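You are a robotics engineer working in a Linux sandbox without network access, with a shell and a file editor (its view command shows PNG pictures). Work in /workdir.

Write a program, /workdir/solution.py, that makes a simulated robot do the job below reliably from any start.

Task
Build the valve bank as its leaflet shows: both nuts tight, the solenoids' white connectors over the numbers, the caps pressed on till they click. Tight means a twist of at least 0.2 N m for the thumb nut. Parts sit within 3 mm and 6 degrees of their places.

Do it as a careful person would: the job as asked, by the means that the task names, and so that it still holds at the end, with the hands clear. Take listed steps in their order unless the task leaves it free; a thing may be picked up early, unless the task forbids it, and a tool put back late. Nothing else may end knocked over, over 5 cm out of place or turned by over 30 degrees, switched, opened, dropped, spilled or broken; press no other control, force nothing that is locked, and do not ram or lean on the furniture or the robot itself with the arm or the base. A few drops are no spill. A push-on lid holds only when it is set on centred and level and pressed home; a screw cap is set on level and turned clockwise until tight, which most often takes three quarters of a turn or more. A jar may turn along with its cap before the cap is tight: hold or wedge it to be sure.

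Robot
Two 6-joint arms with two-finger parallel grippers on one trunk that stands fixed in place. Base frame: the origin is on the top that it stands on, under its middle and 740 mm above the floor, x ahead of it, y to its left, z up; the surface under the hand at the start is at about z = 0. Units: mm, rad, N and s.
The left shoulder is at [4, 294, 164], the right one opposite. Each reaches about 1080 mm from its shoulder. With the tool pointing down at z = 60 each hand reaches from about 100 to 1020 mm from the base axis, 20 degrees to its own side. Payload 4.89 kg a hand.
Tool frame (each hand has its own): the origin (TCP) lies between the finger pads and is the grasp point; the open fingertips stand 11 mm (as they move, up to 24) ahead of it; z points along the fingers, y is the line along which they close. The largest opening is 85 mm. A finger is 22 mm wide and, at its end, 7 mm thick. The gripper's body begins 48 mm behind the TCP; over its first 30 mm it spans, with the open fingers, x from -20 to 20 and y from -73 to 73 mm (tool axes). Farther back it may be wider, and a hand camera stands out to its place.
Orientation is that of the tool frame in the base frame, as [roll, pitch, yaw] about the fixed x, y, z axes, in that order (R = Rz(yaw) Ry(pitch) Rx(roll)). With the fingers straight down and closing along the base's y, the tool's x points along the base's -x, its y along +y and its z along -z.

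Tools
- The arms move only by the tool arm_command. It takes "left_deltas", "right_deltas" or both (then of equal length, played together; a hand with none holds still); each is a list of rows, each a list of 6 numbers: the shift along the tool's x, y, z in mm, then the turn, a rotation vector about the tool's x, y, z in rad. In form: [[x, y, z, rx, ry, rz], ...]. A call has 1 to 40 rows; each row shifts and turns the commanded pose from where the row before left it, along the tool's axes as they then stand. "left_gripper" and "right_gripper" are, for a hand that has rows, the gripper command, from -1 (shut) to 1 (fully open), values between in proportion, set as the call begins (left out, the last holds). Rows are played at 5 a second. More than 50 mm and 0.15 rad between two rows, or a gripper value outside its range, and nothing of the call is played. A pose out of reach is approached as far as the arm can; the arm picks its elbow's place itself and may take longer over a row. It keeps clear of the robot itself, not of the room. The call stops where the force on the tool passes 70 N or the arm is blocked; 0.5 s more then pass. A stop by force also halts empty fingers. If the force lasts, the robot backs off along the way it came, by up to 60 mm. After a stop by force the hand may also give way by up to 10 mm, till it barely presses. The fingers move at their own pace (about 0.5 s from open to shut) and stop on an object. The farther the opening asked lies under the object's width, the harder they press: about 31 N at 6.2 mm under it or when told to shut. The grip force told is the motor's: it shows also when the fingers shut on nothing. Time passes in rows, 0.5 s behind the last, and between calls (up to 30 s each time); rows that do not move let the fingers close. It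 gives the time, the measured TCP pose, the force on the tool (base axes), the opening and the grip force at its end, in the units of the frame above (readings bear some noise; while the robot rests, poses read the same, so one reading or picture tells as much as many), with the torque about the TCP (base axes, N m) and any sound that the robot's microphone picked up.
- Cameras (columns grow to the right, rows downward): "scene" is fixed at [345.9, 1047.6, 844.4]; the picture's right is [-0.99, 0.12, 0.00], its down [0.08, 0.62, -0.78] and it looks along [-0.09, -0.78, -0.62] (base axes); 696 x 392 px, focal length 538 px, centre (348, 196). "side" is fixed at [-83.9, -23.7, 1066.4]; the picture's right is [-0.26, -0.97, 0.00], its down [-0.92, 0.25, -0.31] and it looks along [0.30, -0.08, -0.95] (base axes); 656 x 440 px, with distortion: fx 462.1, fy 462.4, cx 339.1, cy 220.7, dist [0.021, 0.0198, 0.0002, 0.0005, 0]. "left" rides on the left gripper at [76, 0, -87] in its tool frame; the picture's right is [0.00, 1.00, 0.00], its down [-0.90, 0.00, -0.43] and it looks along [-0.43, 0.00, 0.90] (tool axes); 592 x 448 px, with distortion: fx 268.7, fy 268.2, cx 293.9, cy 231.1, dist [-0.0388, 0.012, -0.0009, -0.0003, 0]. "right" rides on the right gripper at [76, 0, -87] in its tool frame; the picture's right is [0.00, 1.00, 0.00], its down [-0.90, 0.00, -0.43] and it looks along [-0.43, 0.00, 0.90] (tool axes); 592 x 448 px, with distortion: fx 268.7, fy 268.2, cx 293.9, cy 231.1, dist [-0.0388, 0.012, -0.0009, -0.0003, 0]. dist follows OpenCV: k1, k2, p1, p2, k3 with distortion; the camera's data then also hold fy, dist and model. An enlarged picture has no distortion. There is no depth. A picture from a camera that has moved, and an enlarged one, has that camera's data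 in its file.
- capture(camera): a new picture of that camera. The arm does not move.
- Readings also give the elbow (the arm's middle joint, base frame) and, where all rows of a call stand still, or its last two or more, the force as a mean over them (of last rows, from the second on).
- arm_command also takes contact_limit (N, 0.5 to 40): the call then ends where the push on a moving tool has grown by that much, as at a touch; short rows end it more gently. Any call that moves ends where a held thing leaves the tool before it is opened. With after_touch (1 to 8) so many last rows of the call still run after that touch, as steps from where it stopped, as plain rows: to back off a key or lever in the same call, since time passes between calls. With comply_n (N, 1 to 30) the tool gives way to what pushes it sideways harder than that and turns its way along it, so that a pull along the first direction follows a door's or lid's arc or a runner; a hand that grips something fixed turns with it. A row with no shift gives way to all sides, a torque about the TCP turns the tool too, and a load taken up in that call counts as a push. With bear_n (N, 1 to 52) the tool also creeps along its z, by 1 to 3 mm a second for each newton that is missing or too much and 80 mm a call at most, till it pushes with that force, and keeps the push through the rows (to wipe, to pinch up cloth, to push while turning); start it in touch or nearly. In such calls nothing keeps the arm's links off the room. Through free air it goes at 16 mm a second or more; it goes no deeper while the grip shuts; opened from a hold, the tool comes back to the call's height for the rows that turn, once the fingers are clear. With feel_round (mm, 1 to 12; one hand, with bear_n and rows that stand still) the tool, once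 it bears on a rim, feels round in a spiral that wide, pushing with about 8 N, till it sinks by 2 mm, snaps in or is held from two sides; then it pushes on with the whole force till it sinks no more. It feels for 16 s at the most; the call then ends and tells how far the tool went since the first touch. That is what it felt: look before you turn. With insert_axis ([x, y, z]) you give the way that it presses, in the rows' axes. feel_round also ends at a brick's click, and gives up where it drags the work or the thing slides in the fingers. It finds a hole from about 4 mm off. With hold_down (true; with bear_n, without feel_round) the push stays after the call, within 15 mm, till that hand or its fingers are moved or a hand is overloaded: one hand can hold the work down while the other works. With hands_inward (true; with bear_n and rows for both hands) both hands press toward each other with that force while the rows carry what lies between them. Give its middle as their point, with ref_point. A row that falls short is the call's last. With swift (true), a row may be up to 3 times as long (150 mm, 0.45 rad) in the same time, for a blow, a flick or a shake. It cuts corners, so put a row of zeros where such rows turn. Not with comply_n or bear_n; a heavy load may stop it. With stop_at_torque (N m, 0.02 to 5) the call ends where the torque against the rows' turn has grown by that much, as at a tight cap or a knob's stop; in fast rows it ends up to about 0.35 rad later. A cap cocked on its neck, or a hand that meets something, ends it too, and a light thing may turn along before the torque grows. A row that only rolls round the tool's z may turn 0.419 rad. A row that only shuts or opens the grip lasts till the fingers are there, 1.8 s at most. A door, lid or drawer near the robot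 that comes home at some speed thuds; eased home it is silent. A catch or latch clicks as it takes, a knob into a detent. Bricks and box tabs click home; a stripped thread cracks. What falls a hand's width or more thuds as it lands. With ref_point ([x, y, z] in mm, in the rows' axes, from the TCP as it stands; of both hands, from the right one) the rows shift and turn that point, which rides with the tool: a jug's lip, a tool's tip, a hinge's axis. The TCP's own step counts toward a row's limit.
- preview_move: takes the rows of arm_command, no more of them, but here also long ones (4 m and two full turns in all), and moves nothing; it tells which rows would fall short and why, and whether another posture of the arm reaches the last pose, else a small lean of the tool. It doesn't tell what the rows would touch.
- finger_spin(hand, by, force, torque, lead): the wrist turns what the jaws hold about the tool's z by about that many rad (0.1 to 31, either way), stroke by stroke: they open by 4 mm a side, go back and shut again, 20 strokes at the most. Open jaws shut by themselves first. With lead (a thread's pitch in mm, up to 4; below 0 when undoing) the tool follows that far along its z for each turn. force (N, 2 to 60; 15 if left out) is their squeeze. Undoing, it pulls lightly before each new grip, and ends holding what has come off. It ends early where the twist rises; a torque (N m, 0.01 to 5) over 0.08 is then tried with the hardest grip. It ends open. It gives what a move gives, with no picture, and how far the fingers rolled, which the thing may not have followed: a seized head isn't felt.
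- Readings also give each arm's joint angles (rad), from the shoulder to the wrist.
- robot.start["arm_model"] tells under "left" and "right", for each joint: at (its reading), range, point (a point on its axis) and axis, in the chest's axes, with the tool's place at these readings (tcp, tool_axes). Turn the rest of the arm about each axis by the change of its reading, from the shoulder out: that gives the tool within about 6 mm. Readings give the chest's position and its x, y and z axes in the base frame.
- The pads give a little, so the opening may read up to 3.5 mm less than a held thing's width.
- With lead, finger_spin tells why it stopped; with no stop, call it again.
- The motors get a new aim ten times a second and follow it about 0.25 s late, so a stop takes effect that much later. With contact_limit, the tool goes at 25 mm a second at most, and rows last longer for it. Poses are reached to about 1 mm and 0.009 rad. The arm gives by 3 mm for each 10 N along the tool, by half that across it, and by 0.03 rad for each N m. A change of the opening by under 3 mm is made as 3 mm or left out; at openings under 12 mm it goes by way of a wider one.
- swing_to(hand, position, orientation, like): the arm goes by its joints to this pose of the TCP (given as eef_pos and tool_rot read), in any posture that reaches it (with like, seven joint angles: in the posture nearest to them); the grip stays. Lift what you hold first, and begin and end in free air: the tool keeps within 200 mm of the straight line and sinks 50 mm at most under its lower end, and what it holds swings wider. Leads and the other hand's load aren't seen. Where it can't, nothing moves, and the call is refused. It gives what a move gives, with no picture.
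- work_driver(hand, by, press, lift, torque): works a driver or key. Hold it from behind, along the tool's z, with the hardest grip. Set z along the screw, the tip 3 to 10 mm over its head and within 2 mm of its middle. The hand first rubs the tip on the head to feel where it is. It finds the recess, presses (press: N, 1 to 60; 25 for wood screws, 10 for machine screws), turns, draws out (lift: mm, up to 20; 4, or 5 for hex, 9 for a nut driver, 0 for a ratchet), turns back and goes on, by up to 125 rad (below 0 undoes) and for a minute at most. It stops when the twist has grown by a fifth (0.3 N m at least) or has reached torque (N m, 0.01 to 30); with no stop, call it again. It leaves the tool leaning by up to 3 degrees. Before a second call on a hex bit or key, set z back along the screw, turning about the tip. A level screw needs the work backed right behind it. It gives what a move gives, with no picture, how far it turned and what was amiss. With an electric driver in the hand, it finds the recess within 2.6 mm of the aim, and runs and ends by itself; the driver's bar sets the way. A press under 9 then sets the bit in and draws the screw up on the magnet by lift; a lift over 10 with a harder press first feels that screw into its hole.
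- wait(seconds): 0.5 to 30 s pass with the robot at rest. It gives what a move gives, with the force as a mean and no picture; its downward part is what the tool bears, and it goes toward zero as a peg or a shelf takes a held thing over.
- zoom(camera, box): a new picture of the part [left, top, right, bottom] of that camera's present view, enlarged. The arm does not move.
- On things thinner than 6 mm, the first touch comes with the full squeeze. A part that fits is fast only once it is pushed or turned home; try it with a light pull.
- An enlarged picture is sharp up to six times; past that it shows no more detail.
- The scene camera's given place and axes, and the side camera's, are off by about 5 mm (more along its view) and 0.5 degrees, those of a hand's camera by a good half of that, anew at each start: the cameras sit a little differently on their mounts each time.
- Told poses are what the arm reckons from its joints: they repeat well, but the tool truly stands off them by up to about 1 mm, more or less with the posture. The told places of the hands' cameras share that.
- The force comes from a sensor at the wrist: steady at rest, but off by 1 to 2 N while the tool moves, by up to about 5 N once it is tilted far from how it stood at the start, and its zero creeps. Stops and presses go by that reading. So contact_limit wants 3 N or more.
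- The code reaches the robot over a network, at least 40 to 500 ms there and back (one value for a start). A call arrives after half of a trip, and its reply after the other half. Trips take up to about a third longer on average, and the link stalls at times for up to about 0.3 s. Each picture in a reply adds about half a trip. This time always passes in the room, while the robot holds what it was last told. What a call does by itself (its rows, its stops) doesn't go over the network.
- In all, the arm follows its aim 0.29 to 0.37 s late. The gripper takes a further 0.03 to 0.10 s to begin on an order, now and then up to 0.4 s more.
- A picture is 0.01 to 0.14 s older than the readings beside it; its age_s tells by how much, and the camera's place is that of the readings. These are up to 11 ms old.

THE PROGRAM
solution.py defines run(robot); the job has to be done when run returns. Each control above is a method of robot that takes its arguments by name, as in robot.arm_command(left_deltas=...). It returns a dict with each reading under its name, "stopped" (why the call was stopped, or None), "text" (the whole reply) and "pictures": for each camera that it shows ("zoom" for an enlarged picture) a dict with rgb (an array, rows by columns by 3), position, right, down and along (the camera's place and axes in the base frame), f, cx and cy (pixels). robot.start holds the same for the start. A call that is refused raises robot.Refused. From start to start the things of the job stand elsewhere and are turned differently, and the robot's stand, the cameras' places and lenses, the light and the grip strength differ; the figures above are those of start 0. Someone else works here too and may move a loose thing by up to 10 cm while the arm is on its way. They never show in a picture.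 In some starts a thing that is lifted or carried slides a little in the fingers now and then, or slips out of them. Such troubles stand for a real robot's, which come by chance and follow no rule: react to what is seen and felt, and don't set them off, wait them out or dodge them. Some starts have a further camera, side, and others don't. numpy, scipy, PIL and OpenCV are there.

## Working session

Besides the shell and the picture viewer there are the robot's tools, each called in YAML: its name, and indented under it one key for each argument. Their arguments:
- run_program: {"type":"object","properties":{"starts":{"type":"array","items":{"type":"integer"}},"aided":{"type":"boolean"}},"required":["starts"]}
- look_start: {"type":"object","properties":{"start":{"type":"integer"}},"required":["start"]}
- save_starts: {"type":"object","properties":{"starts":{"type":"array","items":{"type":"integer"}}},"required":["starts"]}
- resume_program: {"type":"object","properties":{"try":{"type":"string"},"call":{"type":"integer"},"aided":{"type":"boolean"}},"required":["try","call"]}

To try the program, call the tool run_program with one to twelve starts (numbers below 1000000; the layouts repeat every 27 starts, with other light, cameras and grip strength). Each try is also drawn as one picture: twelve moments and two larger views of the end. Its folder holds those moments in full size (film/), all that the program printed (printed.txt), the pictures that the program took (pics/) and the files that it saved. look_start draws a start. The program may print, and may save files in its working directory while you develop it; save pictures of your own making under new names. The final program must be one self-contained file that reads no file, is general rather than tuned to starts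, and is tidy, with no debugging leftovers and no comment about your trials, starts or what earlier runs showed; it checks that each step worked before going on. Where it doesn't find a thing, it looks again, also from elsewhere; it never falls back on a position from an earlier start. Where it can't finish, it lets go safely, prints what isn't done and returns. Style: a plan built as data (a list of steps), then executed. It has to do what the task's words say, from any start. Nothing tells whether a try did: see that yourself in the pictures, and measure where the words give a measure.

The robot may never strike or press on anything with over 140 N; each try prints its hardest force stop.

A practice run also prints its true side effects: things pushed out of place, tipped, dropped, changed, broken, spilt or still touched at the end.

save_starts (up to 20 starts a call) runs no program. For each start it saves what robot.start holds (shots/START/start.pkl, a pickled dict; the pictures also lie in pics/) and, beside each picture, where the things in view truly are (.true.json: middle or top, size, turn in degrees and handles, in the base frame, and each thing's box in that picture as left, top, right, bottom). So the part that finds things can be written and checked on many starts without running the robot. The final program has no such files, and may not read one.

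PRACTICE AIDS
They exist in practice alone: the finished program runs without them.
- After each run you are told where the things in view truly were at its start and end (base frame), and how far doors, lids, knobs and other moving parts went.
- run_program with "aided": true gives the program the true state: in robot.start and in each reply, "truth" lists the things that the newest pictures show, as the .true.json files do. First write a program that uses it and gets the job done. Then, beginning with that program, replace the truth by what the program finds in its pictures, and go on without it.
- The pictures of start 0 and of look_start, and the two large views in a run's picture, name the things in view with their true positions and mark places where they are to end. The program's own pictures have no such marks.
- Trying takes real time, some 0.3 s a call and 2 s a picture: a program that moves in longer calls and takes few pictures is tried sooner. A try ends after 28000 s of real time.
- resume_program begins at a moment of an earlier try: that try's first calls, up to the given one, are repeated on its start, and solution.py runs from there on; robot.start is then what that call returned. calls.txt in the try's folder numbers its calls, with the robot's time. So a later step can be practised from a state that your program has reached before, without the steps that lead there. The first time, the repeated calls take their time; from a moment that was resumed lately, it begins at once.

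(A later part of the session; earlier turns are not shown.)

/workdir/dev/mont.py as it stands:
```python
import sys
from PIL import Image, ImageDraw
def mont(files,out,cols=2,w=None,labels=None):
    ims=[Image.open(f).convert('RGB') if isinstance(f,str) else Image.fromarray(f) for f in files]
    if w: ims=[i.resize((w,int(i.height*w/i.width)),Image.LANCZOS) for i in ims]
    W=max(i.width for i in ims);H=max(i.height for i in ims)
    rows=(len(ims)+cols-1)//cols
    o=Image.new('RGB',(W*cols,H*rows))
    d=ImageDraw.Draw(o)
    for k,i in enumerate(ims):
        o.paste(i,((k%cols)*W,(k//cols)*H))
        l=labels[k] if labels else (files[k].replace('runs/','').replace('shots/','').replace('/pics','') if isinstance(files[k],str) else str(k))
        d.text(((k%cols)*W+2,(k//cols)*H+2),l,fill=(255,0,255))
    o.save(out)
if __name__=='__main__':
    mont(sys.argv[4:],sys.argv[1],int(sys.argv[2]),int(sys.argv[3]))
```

View /workdir/runs/038_start170/film.png

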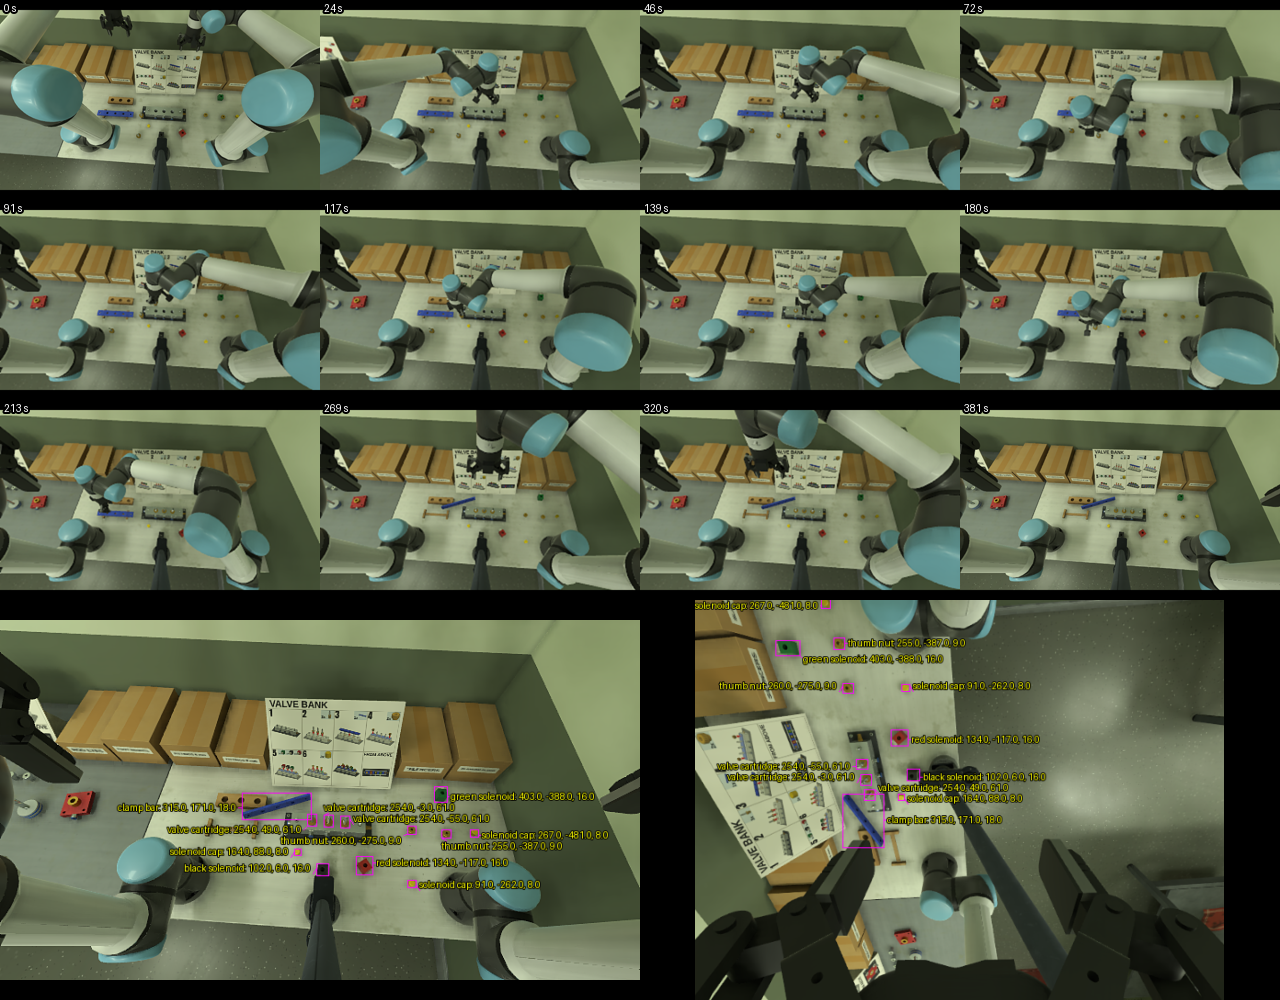

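```bash
cd /workdir; ls runs/038_start170 runs/038_start170/pics | tail -60; cut -c1-150 runs/038_start170/calls.txt | sed -n 150,230p
```

```text
285_right.json
285_right.png
286_zoom.json
286_zoom.png
287_zoom.json
287_zoom.png
288_zoom.json
288_zoom.png
289_zoom.json
289_zoom.png
291_zoom.json
291_zoom.png
292_zoom.json
292_zoom.png
293_zoom.json
293_zoom.png
294_zoom.json
294_zoom.png
295_zoom.json
295_zoom.png
298_right.json
298_right.png
299_zoom.json
299_zoom.png
300_zoom.json
300_zoom.png
304_right.json
304_right.png
305_zoom.json
305_zoom.png
308_right.json
308_right.png
309_zoom.json
309_zoom.png
310_zoom.json
310_zoom.png
311_zoom.json
311_zoom.png
312_zoom.json
312_zoom.png
313_zoom.json
313_zoom.png
314_zoom.json
314_zoom.png
315_zoom.json
315_zoom.png
316_zoom.json
316_zoom.png
318_zoom.json
318_zoom.png
321_right.json
321_right.png
322_zoom.json
322_zoom.png
323_zoom.json
323_zoom.png
326_right.json
326_right.png
327_zoom.json
327_zoom.png
150 183.2 s arm_command
151 184.1 s arm_command
152 186.8 s arm_command
153 187.9 s arm_command
154 188.0 s zoom
155 189.9 s arm_command
156 190.1 s preview_move
157 193.2 s arm_command
158 197.2 s arm_command
159 197.3 s zoom
160 197.5 s capture
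161 198.4 s arm_command
162 199.3 s arm_command
163 200.2 s arm_command
164 201.1 s arm_command
165 201.9 s arm_command
166 204.4 s arm_command
167 206.1 s arm_command
168 206.9 s arm_command
169 208.5 s arm_command
170 210.2 s arm_command
171 210.2 s zoom
172 210.6 s preview_move
173 213.4 s arm_command
174 213.5 s preview_move
175 213.6 s capture
176 213.8 s zoom
177 217.7 s arm_command
178 217.7 s zoom
179 218.8 s arm_command
180 219.7 s arm_command
181 222.3 s arm_command
182 224.0 s arm_command
183 224.1 s zoom
184 225.9 s arm_command
185 226.0 s preview_move
186 227.6 s arm_command
187 228.7 s arm_command
188 229.2 s preview_move
189 232.3 s arm_command
190 232.3 s capture
191 232.6 s zoom
192 233.0 s preview_move
193 234.7 s arm_command
194 234.7 s capture
195 235.0 s zoom
196 235.5 s preview_move
197 240.4 s arm_command
198 240.5 s capture
199 240.8 s preview_move
200 246.0 s arm_command
201 246.1 s capture
202 246.3 s zoom
203 246.7 s preview_move
204 252.2 s arm_command
205 252.3 s capture
206 252.5 s zoom
207 254.5 s preview_move
208 260.0 s arm_command
209 260.0 s capture
210 260.3 s zoom
211 260.6 s zoom
212 261.1 s zoom
213 261.6 s zoom
214 262.7 s zoom
215 263.6 s zoom
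216 264.8 s zoom
217 265.6 s zoom
218 266.5 s zoom
219 267.5 s zoom
220 268.6 s zoom
221 270.4 s preview_move
222 274.1 s arm_command
223 274.2 s capture
224 274.5 s preview_move
225 279.7 s arm_command
226 279.8 s capture
227 280.0 s zoom
228 281.9 s preview_move
229 287.4 s arm_command
230 287.4 s capture
```

```bash
cd /workdir; ls runs/038_start170/pics/*.png | sed -n '95,135p' | xargs -n1 basename | tr '\n' ' '; cd runs/038_start170/pics; python3 /workdir/dev/mont.py /workdir/tmp/a.png 3 560 $(ls *.png | awk -F_ '$1>=208 && $1<=232' | head -9)
```

```text
271_zoom.png 272_zoom.png 276_right.png 277_zoom.png 278_zoom.png 281_right.png 282_zoom.png 285_right.png 286_zoom.png 287_zoom.png 288_zoom.png 289_zoom.png 291_zoom.png 292_zoom.png 293_zoom.png 294_zoom.png 295_zoom.png 298_right.png 299_zoom.png 300_zoom.png 304_right.png 305_zoom.png 308_right.png 309_zoom.png 310_zoom.png 311_zoom.png 312_zoom.png 313_zoom.png 314_zoom.png 315_zoom.png 316_zoom.png 318_zoom.png 321_right.png 322_zoom.png 323_zoom.png 326_right.png 327_zoom.png 
```

View /workdir/tmp/a.png

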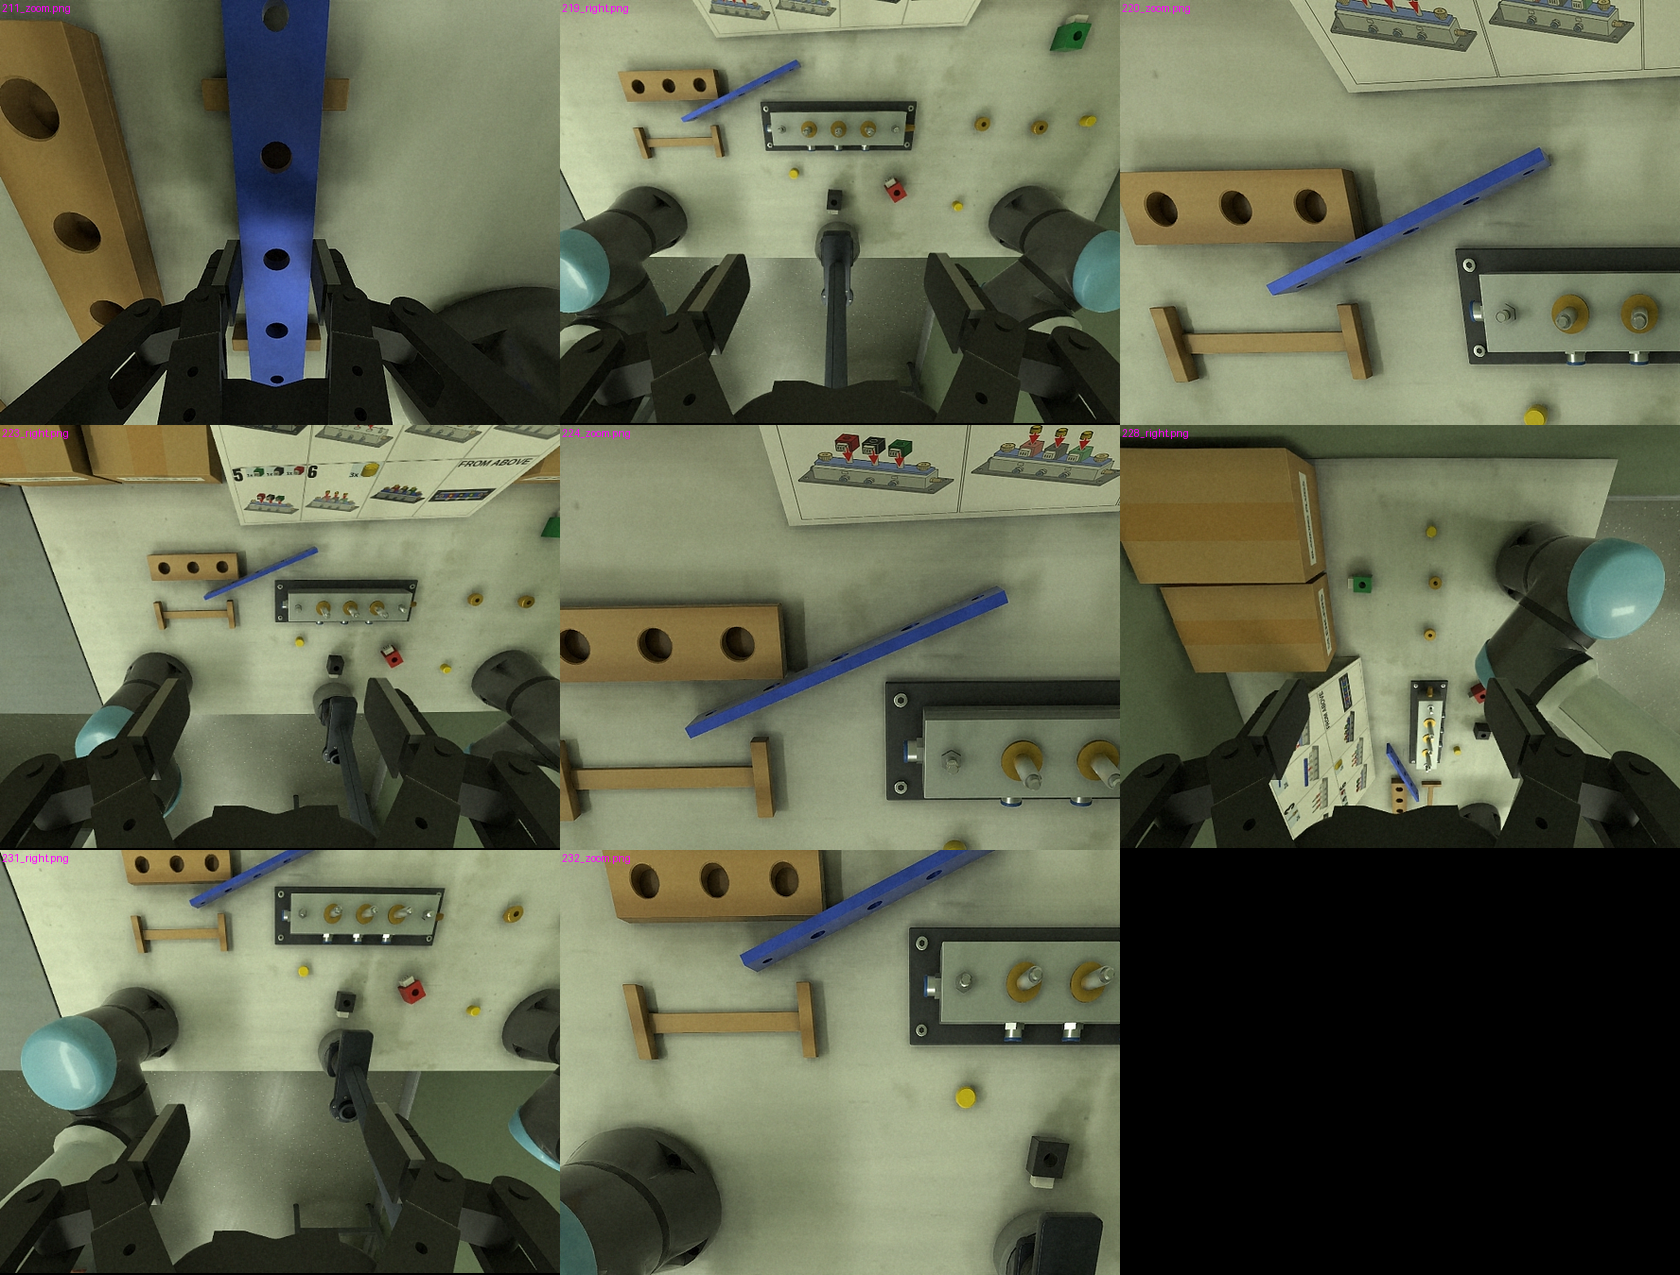

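```bash
cd /workdir; cat dev/hooks.py; echo ------; cat tmp/r_flip.py; echo ------; cat dev/mk.sh dev/env.py dev/ids.py tmp/i1.py
```

```text
# ======== DEV HOOKS (never in the final program)
import pickle, time
np.set_printoptions(suppress=True, precision=2, linewidth=200)
LOG = open('log.txt', 'a', buffering=1)
TRUTH, COUNT, T0 = {}, itertools.count(), time.time()
def log(*a): print(f'{time.time()-T0:5.0f}', *a, file=LOG)
class Spy:
    def __init__(s, robot):
        s.r, s.start, s.Refused, s.n, s.pics = robot, robot.start, robot.Refused, 0, 0
    def __getattr__(s, name):
        def call(**k):
            out = getattr(s.r, name)(**k); s.n += 1; TRUTH['n'] = s.n
            if 'truth' in out and name in ('capture', 'zoom'):
                t = out['truth']; TRUTH['last'] = t['things'] if isinstance(t, dict) else t
            if out.get('stopped') or out.get('heard'): log(f'  [{s.n}]', (out.get('stopped') or '').replace('the force on the tool changed by as much as was asked', 'TOUCH').split('; the commanded')[0][:150], out.get('heard') or '')
            for key in out:
                if 'leant' in key: log(f'  [{s.n}] !!! LEANT', key, out[key])
            return out
        return call
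def dump_view(v):
    return dict(png=cv2.imencode('.png', v.rgb)[1], told=v.told, pose=v.pose, focal=v.focal, centre=v.centre, lens=v.lens,
                screens=[([(type(x).__name__, tuple(x)) for x in sh.solids], p) for sh, p in v.screens])
_identify = identify
def identify(chart, cell, options):
    part = _identify(chart, cell, options); k = next(COUNT)
    pickle.dump(dict(view=dump_view(chart.view), white=chart.white, top=TRUTH['bench'].top, tool=TRUTH['bench'].arm.pose, cell=cell, options=[(x.name, l) for x, l in options], truth=TRUTH.get('last')), open(f'id{k:03d}.pkl', 'wb'))
    log('id', k, options[0][0].colour, chart.point(cell, 12)[:2].round(), '->', part and (part.kind.name, part.middle.round(1), round(float(np.degrees(np.arccos(part.pose[2, 2].clip(-1, 1))))), round(float(np.degrees(heading(part.pose)))), round(float(part.merit), 2)))
    return part
_init = Bench.__init__
def init(self, *a): TRUTH['bench'] = self; _init(self, *a)
_cal = Bench.calibrate
def cal(self, *a):
    r = _cal(self, *a); log('cal', self.arm.name, self.manifold[:2, 3], untwist(self.arm.mount) * [1, 1, 1, 1e3, 1e3, 1e3]); return r
Bench.calibrate = cal
Bench.__init__ = init

def true_near(point, word):
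    T = [t for t in TRUTH.get('last') or [] if word.split()[-1] in t['name'] and (word.split()[-1] != 'solenoid' or t['name'] == word)]
    if not T: return None
    t = min(T, key=lambda t: norm(np.array(t['centre']) - point))
    return f"true {(np.array(t['centre']) - point).round(1)} {t['yaw']} {t['tilt']}"
def state(a):
    return f"tcp {a.pose[:3,3]} F {a.reading('wrist_force')} Tz {a.reading('ft_torque')[2]} w {a.opening} g {a.reading('grip_force')} q5 {a.joints[5]:.2f}"
def keep(tag, view, **more):
    k = next(COUNT); b = TRUTH['bench']
    pickle.dump(dict(view=dump_view(view), tool=b.arm.pose, opening=b.arm.opening, truth=TRUTH.get('last'), held=b.hold and b.hold.held, **more), open(f'{tag}{k:03d}.pkl', 'wb'))
    return f'{tag}{k:03d}'
def slide(view, hold):
    arm = hold.arm; pads = shift(z=tip_ahead(hold.grip.width) - 6)
    f = fit_edges([view], hold.kind.shape, lambda v, w: inverse(w.pose) @ arm.pose @ pads @ twist([v[0], 0, v[1], 0, v[2], 0]) @ inverse(pads) @ hold.held, (3, 3, .15), (2, 1.5, 1, .7, .7))
    return f"slide {f.values[:2].round(1)} {np.degrees(f.values[2]):.1f} s {f.support:.2f}"
def debug(tag, *a):
    b = TRUTH['bench']; arm = b.arm; n = f"[{TRUTH['n']}]"
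    if time.time() - T0 > TRUTH.get('cap', 4200): raise SystemExit('dev time cap')
    if tag == 'near':
        move, place, fit, view = a; k = move.part.kind; dz = fit.values[2]
        log(n, keep(tag, view, kind=k.name, place=place), arm.name, k.name, 'w', move.grip.width, 'lean %.2f' % lean_of(place @ move.grip.pose), 'relay' if move.goal is not None else '', place[:3, 3].round(1), 'fit', fit.values[[0, 1]].round(1), 's %.2f dz %.1f' % (fit.support, dz), true_near(apply(place, k.shape.middle), k.name))
    elif tag == 'gripped':
        hold, fit, view = a; k = hold.kind
        log(n, keep(tag, view, kind=k.name, place=hold.part.pose, marks=hold.marks), 'w', arm.opening, 'g', arm.reading('grip_force'), 'fit', fit.values[[0, 1]].round(1), 's %.2f' % fit.support, 'off', untwist(hold.held @ hold.move.grip.pose)[:3].round(1), slide(view, hold), true_near(hold.part.middle, k.name))
    elif tag == 'gauge':
        k = b.hold.kind
        log(n, keep(tag, a[0], kind=k.name), 'w', arm.opening, 'still %.2f of %d med %.2f' % (a[1].mean(), len(a[1]), np.median(np.abs(a[2]))), slide(a[0], b.hold), true_near(b.hold.part.middle, k.name))
    elif tag == 'manifold':
        log(n, keep(tag, a[2], place=a[0]), a[0][:3, 3], a[1].values[[0, 1, 5]], 's %.2f' % a[1].support, a[1].count)
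    elif tag == 'mouth':
        part, poses, toward, view = a; k = part.kind
        log(n, keep(tag, view, kind=k.name, place=poses[0]), k.name, 'facing %.2f' % (poses[1][:3, 2] @ toward / norm(toward)), 'contrast %.2f' % circle_contrast(view, poses[0], k.mouth), true_near(part.middle, k.name))
    elif tag == 'left':
        log(n, '   left %.1f' % a[0], state(arm))
    elif tag == 'confirm':
        part, pose, fit, view = a
        log(n, keep(tag, view, kind=part.kind.name, place=part.pose), fit.values[:3], 'yaw %.1f s %.2f' % (np.degrees(wrap(heading(pose) - heading(part.pose))), fit.support), fit.count, true_near(part.middle, part.kind.name))
    elif tag == 'done':
        log(n, '=== DONE', a[0].title, 't', arm.readings['t'])
    else:
        log(n, '  ', tag, *[str(x)[:40] for x in a], state(arm))
_print = print
def print(*a, **k):
    if k: return _print(*a, **k)
    log('!!!', f"[{TRUTH.get('n')}]", *a)
    import sys, traceback
    if sys.exc_info()[1] and not isinstance(sys.exc_info()[1], Trouble): log(traceback.format_exc()); _print('BUG', *a)
    if 'built' in str(a[0]) or 'Not done' in str(a[0]): _print(*a)
_run = run
def run(robot):
    try: _run(Spy(robot))
    except SystemExit: _print('dev time cap')
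------

def relay_to(bench, part, attitudes):
    moves = [m for att in attitudes for arm in (bench.arm, bench.idle) for m in relay_moves(bench, part, att, SNUG, arm) if np.isfinite(m.cost)]
    move = min(moves, key=lambda m: m.cost + 3 * (m.arm is not bench.arm))
    if move.arm is not bench.arm: bench.swap()
    come_over(bench, move.place @ move.grip.pose, move.grip.opening)
    seen = bench.sight(part)
    place = min(part.kind.alike(seen.pose), key=partial(apart, move.place))
    assert apart(place, move.place) < 15, ('other pose', seen.pose, move.place)
    take(bench, move._replace(part=seen, place=place)); lift(bench); set_down(bench)
    return bench.loose[-1]
def flip_run(robot):
    bench, plan = survey([Arm(robot, name) for name in SIDES])
    bench.search()
    other = SOLENOIDS[0 if bench.manifold[0, 3] > 230 else 2]
    for kind in (SOLENOIDS[1], CAP, NUT, other):
        try:
            parts = sorted([p for p in bench.loose if p.kind is kind], key=lambda p: norm(p.middle[:2] - [300, -100]))
            for p in parts[1:]: bench.loose.remove(p); bench.fitted.append(p)
            part = relay_to(bench, parts[0], [a for a in kind.attitudes if flips(a) == 1 and abs(a[2, 2]) < .1])
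            log('=== lying', kind.name)
            part = relay_to(bench, part, [UPENDED])
            log('=== upended', kind.name)
            bench.loose.remove(part)
            for k in range(3):
                if bench.reaches(hand_pose((*part.middle[:2], 135), k * 2.1 - 2.1)):
                    bench.loose.append(part); part = bench.sight(part); bench.loose.remove(part)
            step = [s for s in plan if s.kind is kind][0]
            ok = carry_out(bench, step._replace(actions=(fetch, lambda b, s: set_down(b))))
            log('=== DONE righted', kind.name, ok)
        except Exception as e:
            print('flip failed', e); recover(bench)
    stand_clear(bench)
def run(robot):
    try: flip_run(Spy(robot))
    except SystemExit: _print('dev time cap')
TRUTH['cap'] = 2400
------
#!/bin/bash
cd /workdir && cat src/*.py dev/hooks.py "$@" > solution.py && python3 -m py_compile solution.py && echo built
import sys,glob,json,os
sys.path.insert(0,'/workdir/dev')
from cam import load,rect
from mont import mont
from truth import truth
for f in sorted(glob.glob('/workdir/src/*.py')):
    exec(compile(open(f).read(),f,'exec'))
def draw(view,items,k=2,img=None):
    im=cv2.resize(view.rgb,None,fx=k,fy=k,interpolation=cv2.INTER_CUBIC) if img is None else img
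    for shape,pose in items:
        _,px,n=outline(view,shape,inverse(view.pose)@pose)
        for p in px: cv2.circle(im,tuple(np.round(((p+.5)*k-.5)*8).astype(int)),6,(255,0,255),-1,cv2.LINE_AA,3)
    return im
exec(open('/workdir/dev/sv.py').read())
import pickle,re
KN={k.name:k for k in KINDS}
TN={'valve cartridge':'cartridge','solenoid cap':'cap','cartridge rack':'rack'}
def undump(d):
    v=View.__new__(View); v.rgb=cv2.imdecode(d['png'],1)
    for k in('told','pose','focal','centre','lens'): setattr(v,k,d[k])
    v.size=np.array(v.rgb.shape[1::-1]); v.smooth=cv2.GaussianBlur(v.rgb.astype(np.float32),(0,0),.8)
    v.screens=[(Shape([{'Box':Box,'Rod':Rod}[n](*x) for n,x in sol]),p) for sol,p in d['screens']]
    return v
def case(f):
    d=pickle.load(open(f,'rb')); v=undump(d['view']); c=Chart(v,d['top'],d['white'])
    colour=KN[d['options'][0][0]].colour; cs=kindred(colour); p=c.point(d['cell'],12)
    opts=[(k,l) for k in KINDS if k.colour in cs for l in sorted({l for n,l in d['options']})]
    v.screens=[(sh,P) for sh,P in v.screens if not(sh.solids[0].colour in cs and sh.radius<130 and sh.solids[0].colour!='any' and len(sh.solids)<5 and norm(apply(P,sh.middle)[:2]-p[:2])<40)]; c=Chart(v,d['top'],d['white'])
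    bl=c.blobs(cs,5,80); cell=min(bl,key=lambda x:norm(x-d['cell'])) if bl else d['cell']
    T=[(TN.get(t['name'],t['name']),np.array(t['centre']),t['yaw'],t['tilt']) for t in d['truth'] or []]
    T=[t for t in T if t[0] in KN and KN[t[0]].colour in cs]
    t=min(T,key=lambda t:norm(t[1][:2]-p[:2])) if T else None
    if t and norm(t[1][:2]-p[:2])>(45 if colour not in('blue','tan') else 120): t=None
    return c,cell,opts,t
def judge(part,t):
    if part is None or t is None: return part is None and t is None,0,0,0
    n,ctr,yaw,tilt=t; d=norm(ctr[:2]-part.middle[:2]); ti=np.degrees(np.arccos(part.pose[2,2].clip(-1,1)))
    dy=np.degrees(wrap(heading(part.pose)-np.radians(yaw))) if 'sol' in n and tilt<10 else 0
    if 'sol' in n: tilt=min(tilt,180-tilt); ti=min(ti,180-ti)
    return n==part.kind.name and d<6 and abs(ti-tilt)<14 and abs(dy)<10 and abs(ctr[2]-part.middle[2])<3.5,d,ti,dy
exec(open('/workdir/dev/ids.py').read())
LEAST_MERIT=-9
F=sorted(glob.glob(sys.argv[2])); k=int(sys.argv[1]); R=[]; t0=time.time()
for f in F[k::2]:
    c,cell,opts,t=case(f); p=identify(c,cell,opts); j=judge(p,t)
    if not j[0] and opts[0][0].colour!='tan': print(f[5:],round(c.eye[2]),t and (t[0],t[3]),'->',p and (p.kind.name,p.middle.round(),round(float(p.merit),2)),np.round(j[1:]))
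    elif p: R.append((p.kind.name,p.merit,j[1],c.eye[2]))
for n in KN:
    x=np.array([r[1:] for r in R if r[0]==n])
    if len(x): print(n,len(x),'merit',np.percentile(x[:,0],[0,10,50]),'err near',x[x[:,2]<300,1].max(initial=0).round(1),'far',x[:,1].max().round(1))
print(len(R),time.time()-t0)
```

```bash
cd /workdir; cat tmp/f6.py dev/fake.py dev/world.py dev/bs.sh; cat dev/v.py; du -sh runs; df -h . | tail -1
```

```text
# dry re-righting from random drops
exec(open('/workdir/dev/fake.py').read())
rng=np.random.default_rng(int(sys.argv[1]))
for n in range(int(sys.argv[2])):
    i=int(rng.integers(27)); b=fake(i); k=int(rng.choice([0,1,4,5,6,7,8,9,10,11])); 
    for kind,seat in SEATS[:k]:
        p=[p for p in b.loose if p.kind is kind][0]; b.loose.remove(p); b.fitted.append(Part(kind,b.manifold@seat))
    kind,seat=SEATS[k]
    ps=[p for p in b.loose if p.kind is kind]; p=ps[0]; b.loose.remove(p)
    for q in ps[1:]: b.loose.remove(q); b.fitted.append(q)
    atts=kind.attitudes[1:]+([UPENDED]*2 if kind in SOLENOIDS else [UPENDED] if kind is not CARTRIDGE else [])
    att=atts[rng.integers(len(atts))]
    while True:
        xy=p.middle[:2]+rng.normal(size=2)*60
        P=shift(*xy)@turn(z=rng.uniform(0,6.28))@kind.resting(att)
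        pts=apply(P,kind.shape.skin)
        if min(shape_gap(pts,*t).min() for t in b.things()+MAST)>2 and xy[0]>-20 and xy[1]>b.top[0,1]+25 and min(norm(xy-arm_foot(s)[:2]) for s in (1,-1))>110: break
    b.note(Part(kind,kind.plain(P)))
    print(i,kind.name,'up %.1f'%P[2,2],xy.round(),' '.join(dry(b,[SEATS[k]])),flush=True)
exec(open('/workdir/dev/sv.py').read())
class FA:
    def __init__(s,name): s.name=name; s.side=SIDES[name]; s.joints=PARKED; s.pose=hand_pose((200,0,200)); s.opening=40
KN={k.name:k for k in KINDS}
def fake(i):
    b=Bench.__new__(Bench); b.arm,b.idle=FA('right'),FA('left'); b.hold=None
    T=truth(i); Lt=[t for t in T if 'leaflet' in t['name']][0]; L=Lt['centre']
    fx=469 if L[0]>500 else 419; cy=round((L[1]+3)/50)*50-3
    b.manifold=shift(fx-215,cy,0)@turn(z=-PI/2)
    b.leaflet=shift(*L[:2],0)@turn(z=np.radians(Lt['yaw']))@shift(y=-97.5)@LEAFLET_SLOPE
    b.furniture=[(LEAFLET_STAND,b.leaflet),(Shape([box(260,2400,0,135,'any',x=130)]),shift(fx))]
    b.top=np.array([[-45,cy-591],[fx,700.]]); b.bounds=np.array([[-330,cy-591],[fx+260,700.]]); b.floor=100
    b.loose=[]; b.fitted=[]; b.open_seat=None; b.failures=[]; b.leeway=0
    for n,c,yaw,tilt in true_parts(i):
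        if n in('bar rest','rack'): continue
        k=KN[n]; att=turn(y=1.765) if tilt>50 else UPRIGHT
        P=shift(*c[:2],0)@turn(z=np.radians(yaw))@k.resting(att)
        if k is BAR: P=shift(z=14)@P
        if k is CARTRIDGE and c[2]>42: P=shift(z=6)@P
        b.note(Part(k,P))
    b.note(Part(RACK,shift(fx-142,cy+300)@turn(z=PI/2)))
    return b
SEATS=[(CARTRIDGE,shift(x,0,22)) for x in STATIONS]+[(BAR,shift(z=49.7))]+[(NUT,shift(x,0,57.7)) for x in STUDS]+[(k,shift(x,0,57.7)) for k,x in zip(SOLENOIDS,STATIONS)]+[(CAP,shift(x,0,91)) for x in STATIONS]
def dry(b,seats=SEATS):
    out=[]
    for kind,seat in seats:
        seat=b.manifold@seat
        for tries in range(6):
            t=time.time()
            try: m=choose_move(b,kind,seat)
            except Trouble as e: out.append(f'FAIL {kind.name}'); break
            if m.arm is not b.arm: b.arm,b.idle=b.idle,b.arm; out.append('|')
            b.loose.remove(m.part)
            if m.goal is None:
                b.fitted.append(Part(kind,seat)); out.append(f'{kind.name[:3]}{m.cost:.0f}'+('' if m.grip.cost<1 else '*')); break
            P=m.goal
            out.append(f'[{m.part.kind.name[:3]} {m.cost:.0f} w{m.grip.width} lean {lean_of(m.place@m.grip.pose):.2f}>{lean_of(P@m.grip.pose):.2f} up {P[2,2]:.1f} {P[:2,3].round()} {time.time()-t:.0f}s]')
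            P=m.part.kind.plain(P)
            b.note(Part(m.part.kind,P))
    return out
exec(open('/workdir/dev/env.py').read())
np.set_printoptions(suppress=True,precision=2,linewidth=200)
SOL=SOLENOIDS[0].shape
def layout(i):
    T=truth(i)
    for j in (i+27,):
        if j<40: 
            have={(t['name'],tuple(t['centre'])) for t in T}; T+=[t for t in truth(j) if (t['name'],tuple(t['centre'])) not in have]
    parts=[];fixed=[]
    for t in T:
        c=np.array(t['centre']); P=shift(c[0],c[1],0)@turn(z=np.radians(t['yaw'])); n=t['name']
        if n=='valve cartridge': parts.append(('cartridge',CARTRIDGE.shape,P,t['tilt']))
        elif n=='clamp bar': parts.append(('bar',BAR.shape,P@shift(z=14),0))
        elif n=='thumb nut': parts.append(('nut',NUT.shape,P,0))
        elif n=='solenoid cap': parts.append(('cap',CAP.shape,P,0))
        elif 'solenoid' in n: parts.append((n.split()[0],SOL,P@shift(y=6),0))
        elif 'leaflet' in n: L=c; Lp=P
        elif 'rack' in n: fixed.append((Shape([box(170,48,0,20,'t')]),P))
    fx=469 if L[0]>500 else 419; cy=round((L[1]+3)/50)*50
    fixed.append((Shape([box(420,200,0,328,'w',y=100)]),Lp@shift(y=-96.5)@turn(x=-np.arctan2(193,265))))
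    fixed.append((Shape([box(260,1400,0,140,'t')]),shift(fx+130,cy,0)))
    M=shift(fx-215,cy,0)@turn(z=-PI/2)
    return parts,fixed,M,np.array([[-330,cy-600],[L[0]+100,900]])
#!/bin/bash
for r in /workdir/runs/$1_start*; do echo "${r##*/} $(grep -c DONE $r/log.txt) replans $(grep -c replan $r/log.txt)"; grep '!!!' $r/log.txt | grep -v 'is built' | sed -E 's/stopped in row ([0-9]+) \((left|right) hand\)/r\1/; s/the (left|right) arm was stopped: //; s/; the commanded.*//; s/!!! //; s/the held thing left the tool/DROP/; s/no longer where it was seen/GONE/' | cut -c1-${2:-120}; done
# usage: v.py cols run/pkl ...  -> raw pictures to tmp/b.png
import sys,pickle,cv2,numpy as np
n=int(sys.argv[1]); ims=[cv2.imdecode(pickle.load(open('/workdir/runs/'+f+'.pkl','rb'))['view']['png'],1) for f in sys.argv[2:]]
ims=[cv2.resize(i,(480,363),interpolation=cv2.INTER_AREA) for i in ims]
while len(ims)%n: ims.append(ims[0]*0)
cv2.imwrite('/workdir/tmp/b.png',np.vstack([np.hstack(ims[i:i+n]) for i in range(0,len(ims),n)])[...,::-1])
6.8G	runs
/dev/vda        252G  8.4G   73G  11% /
```

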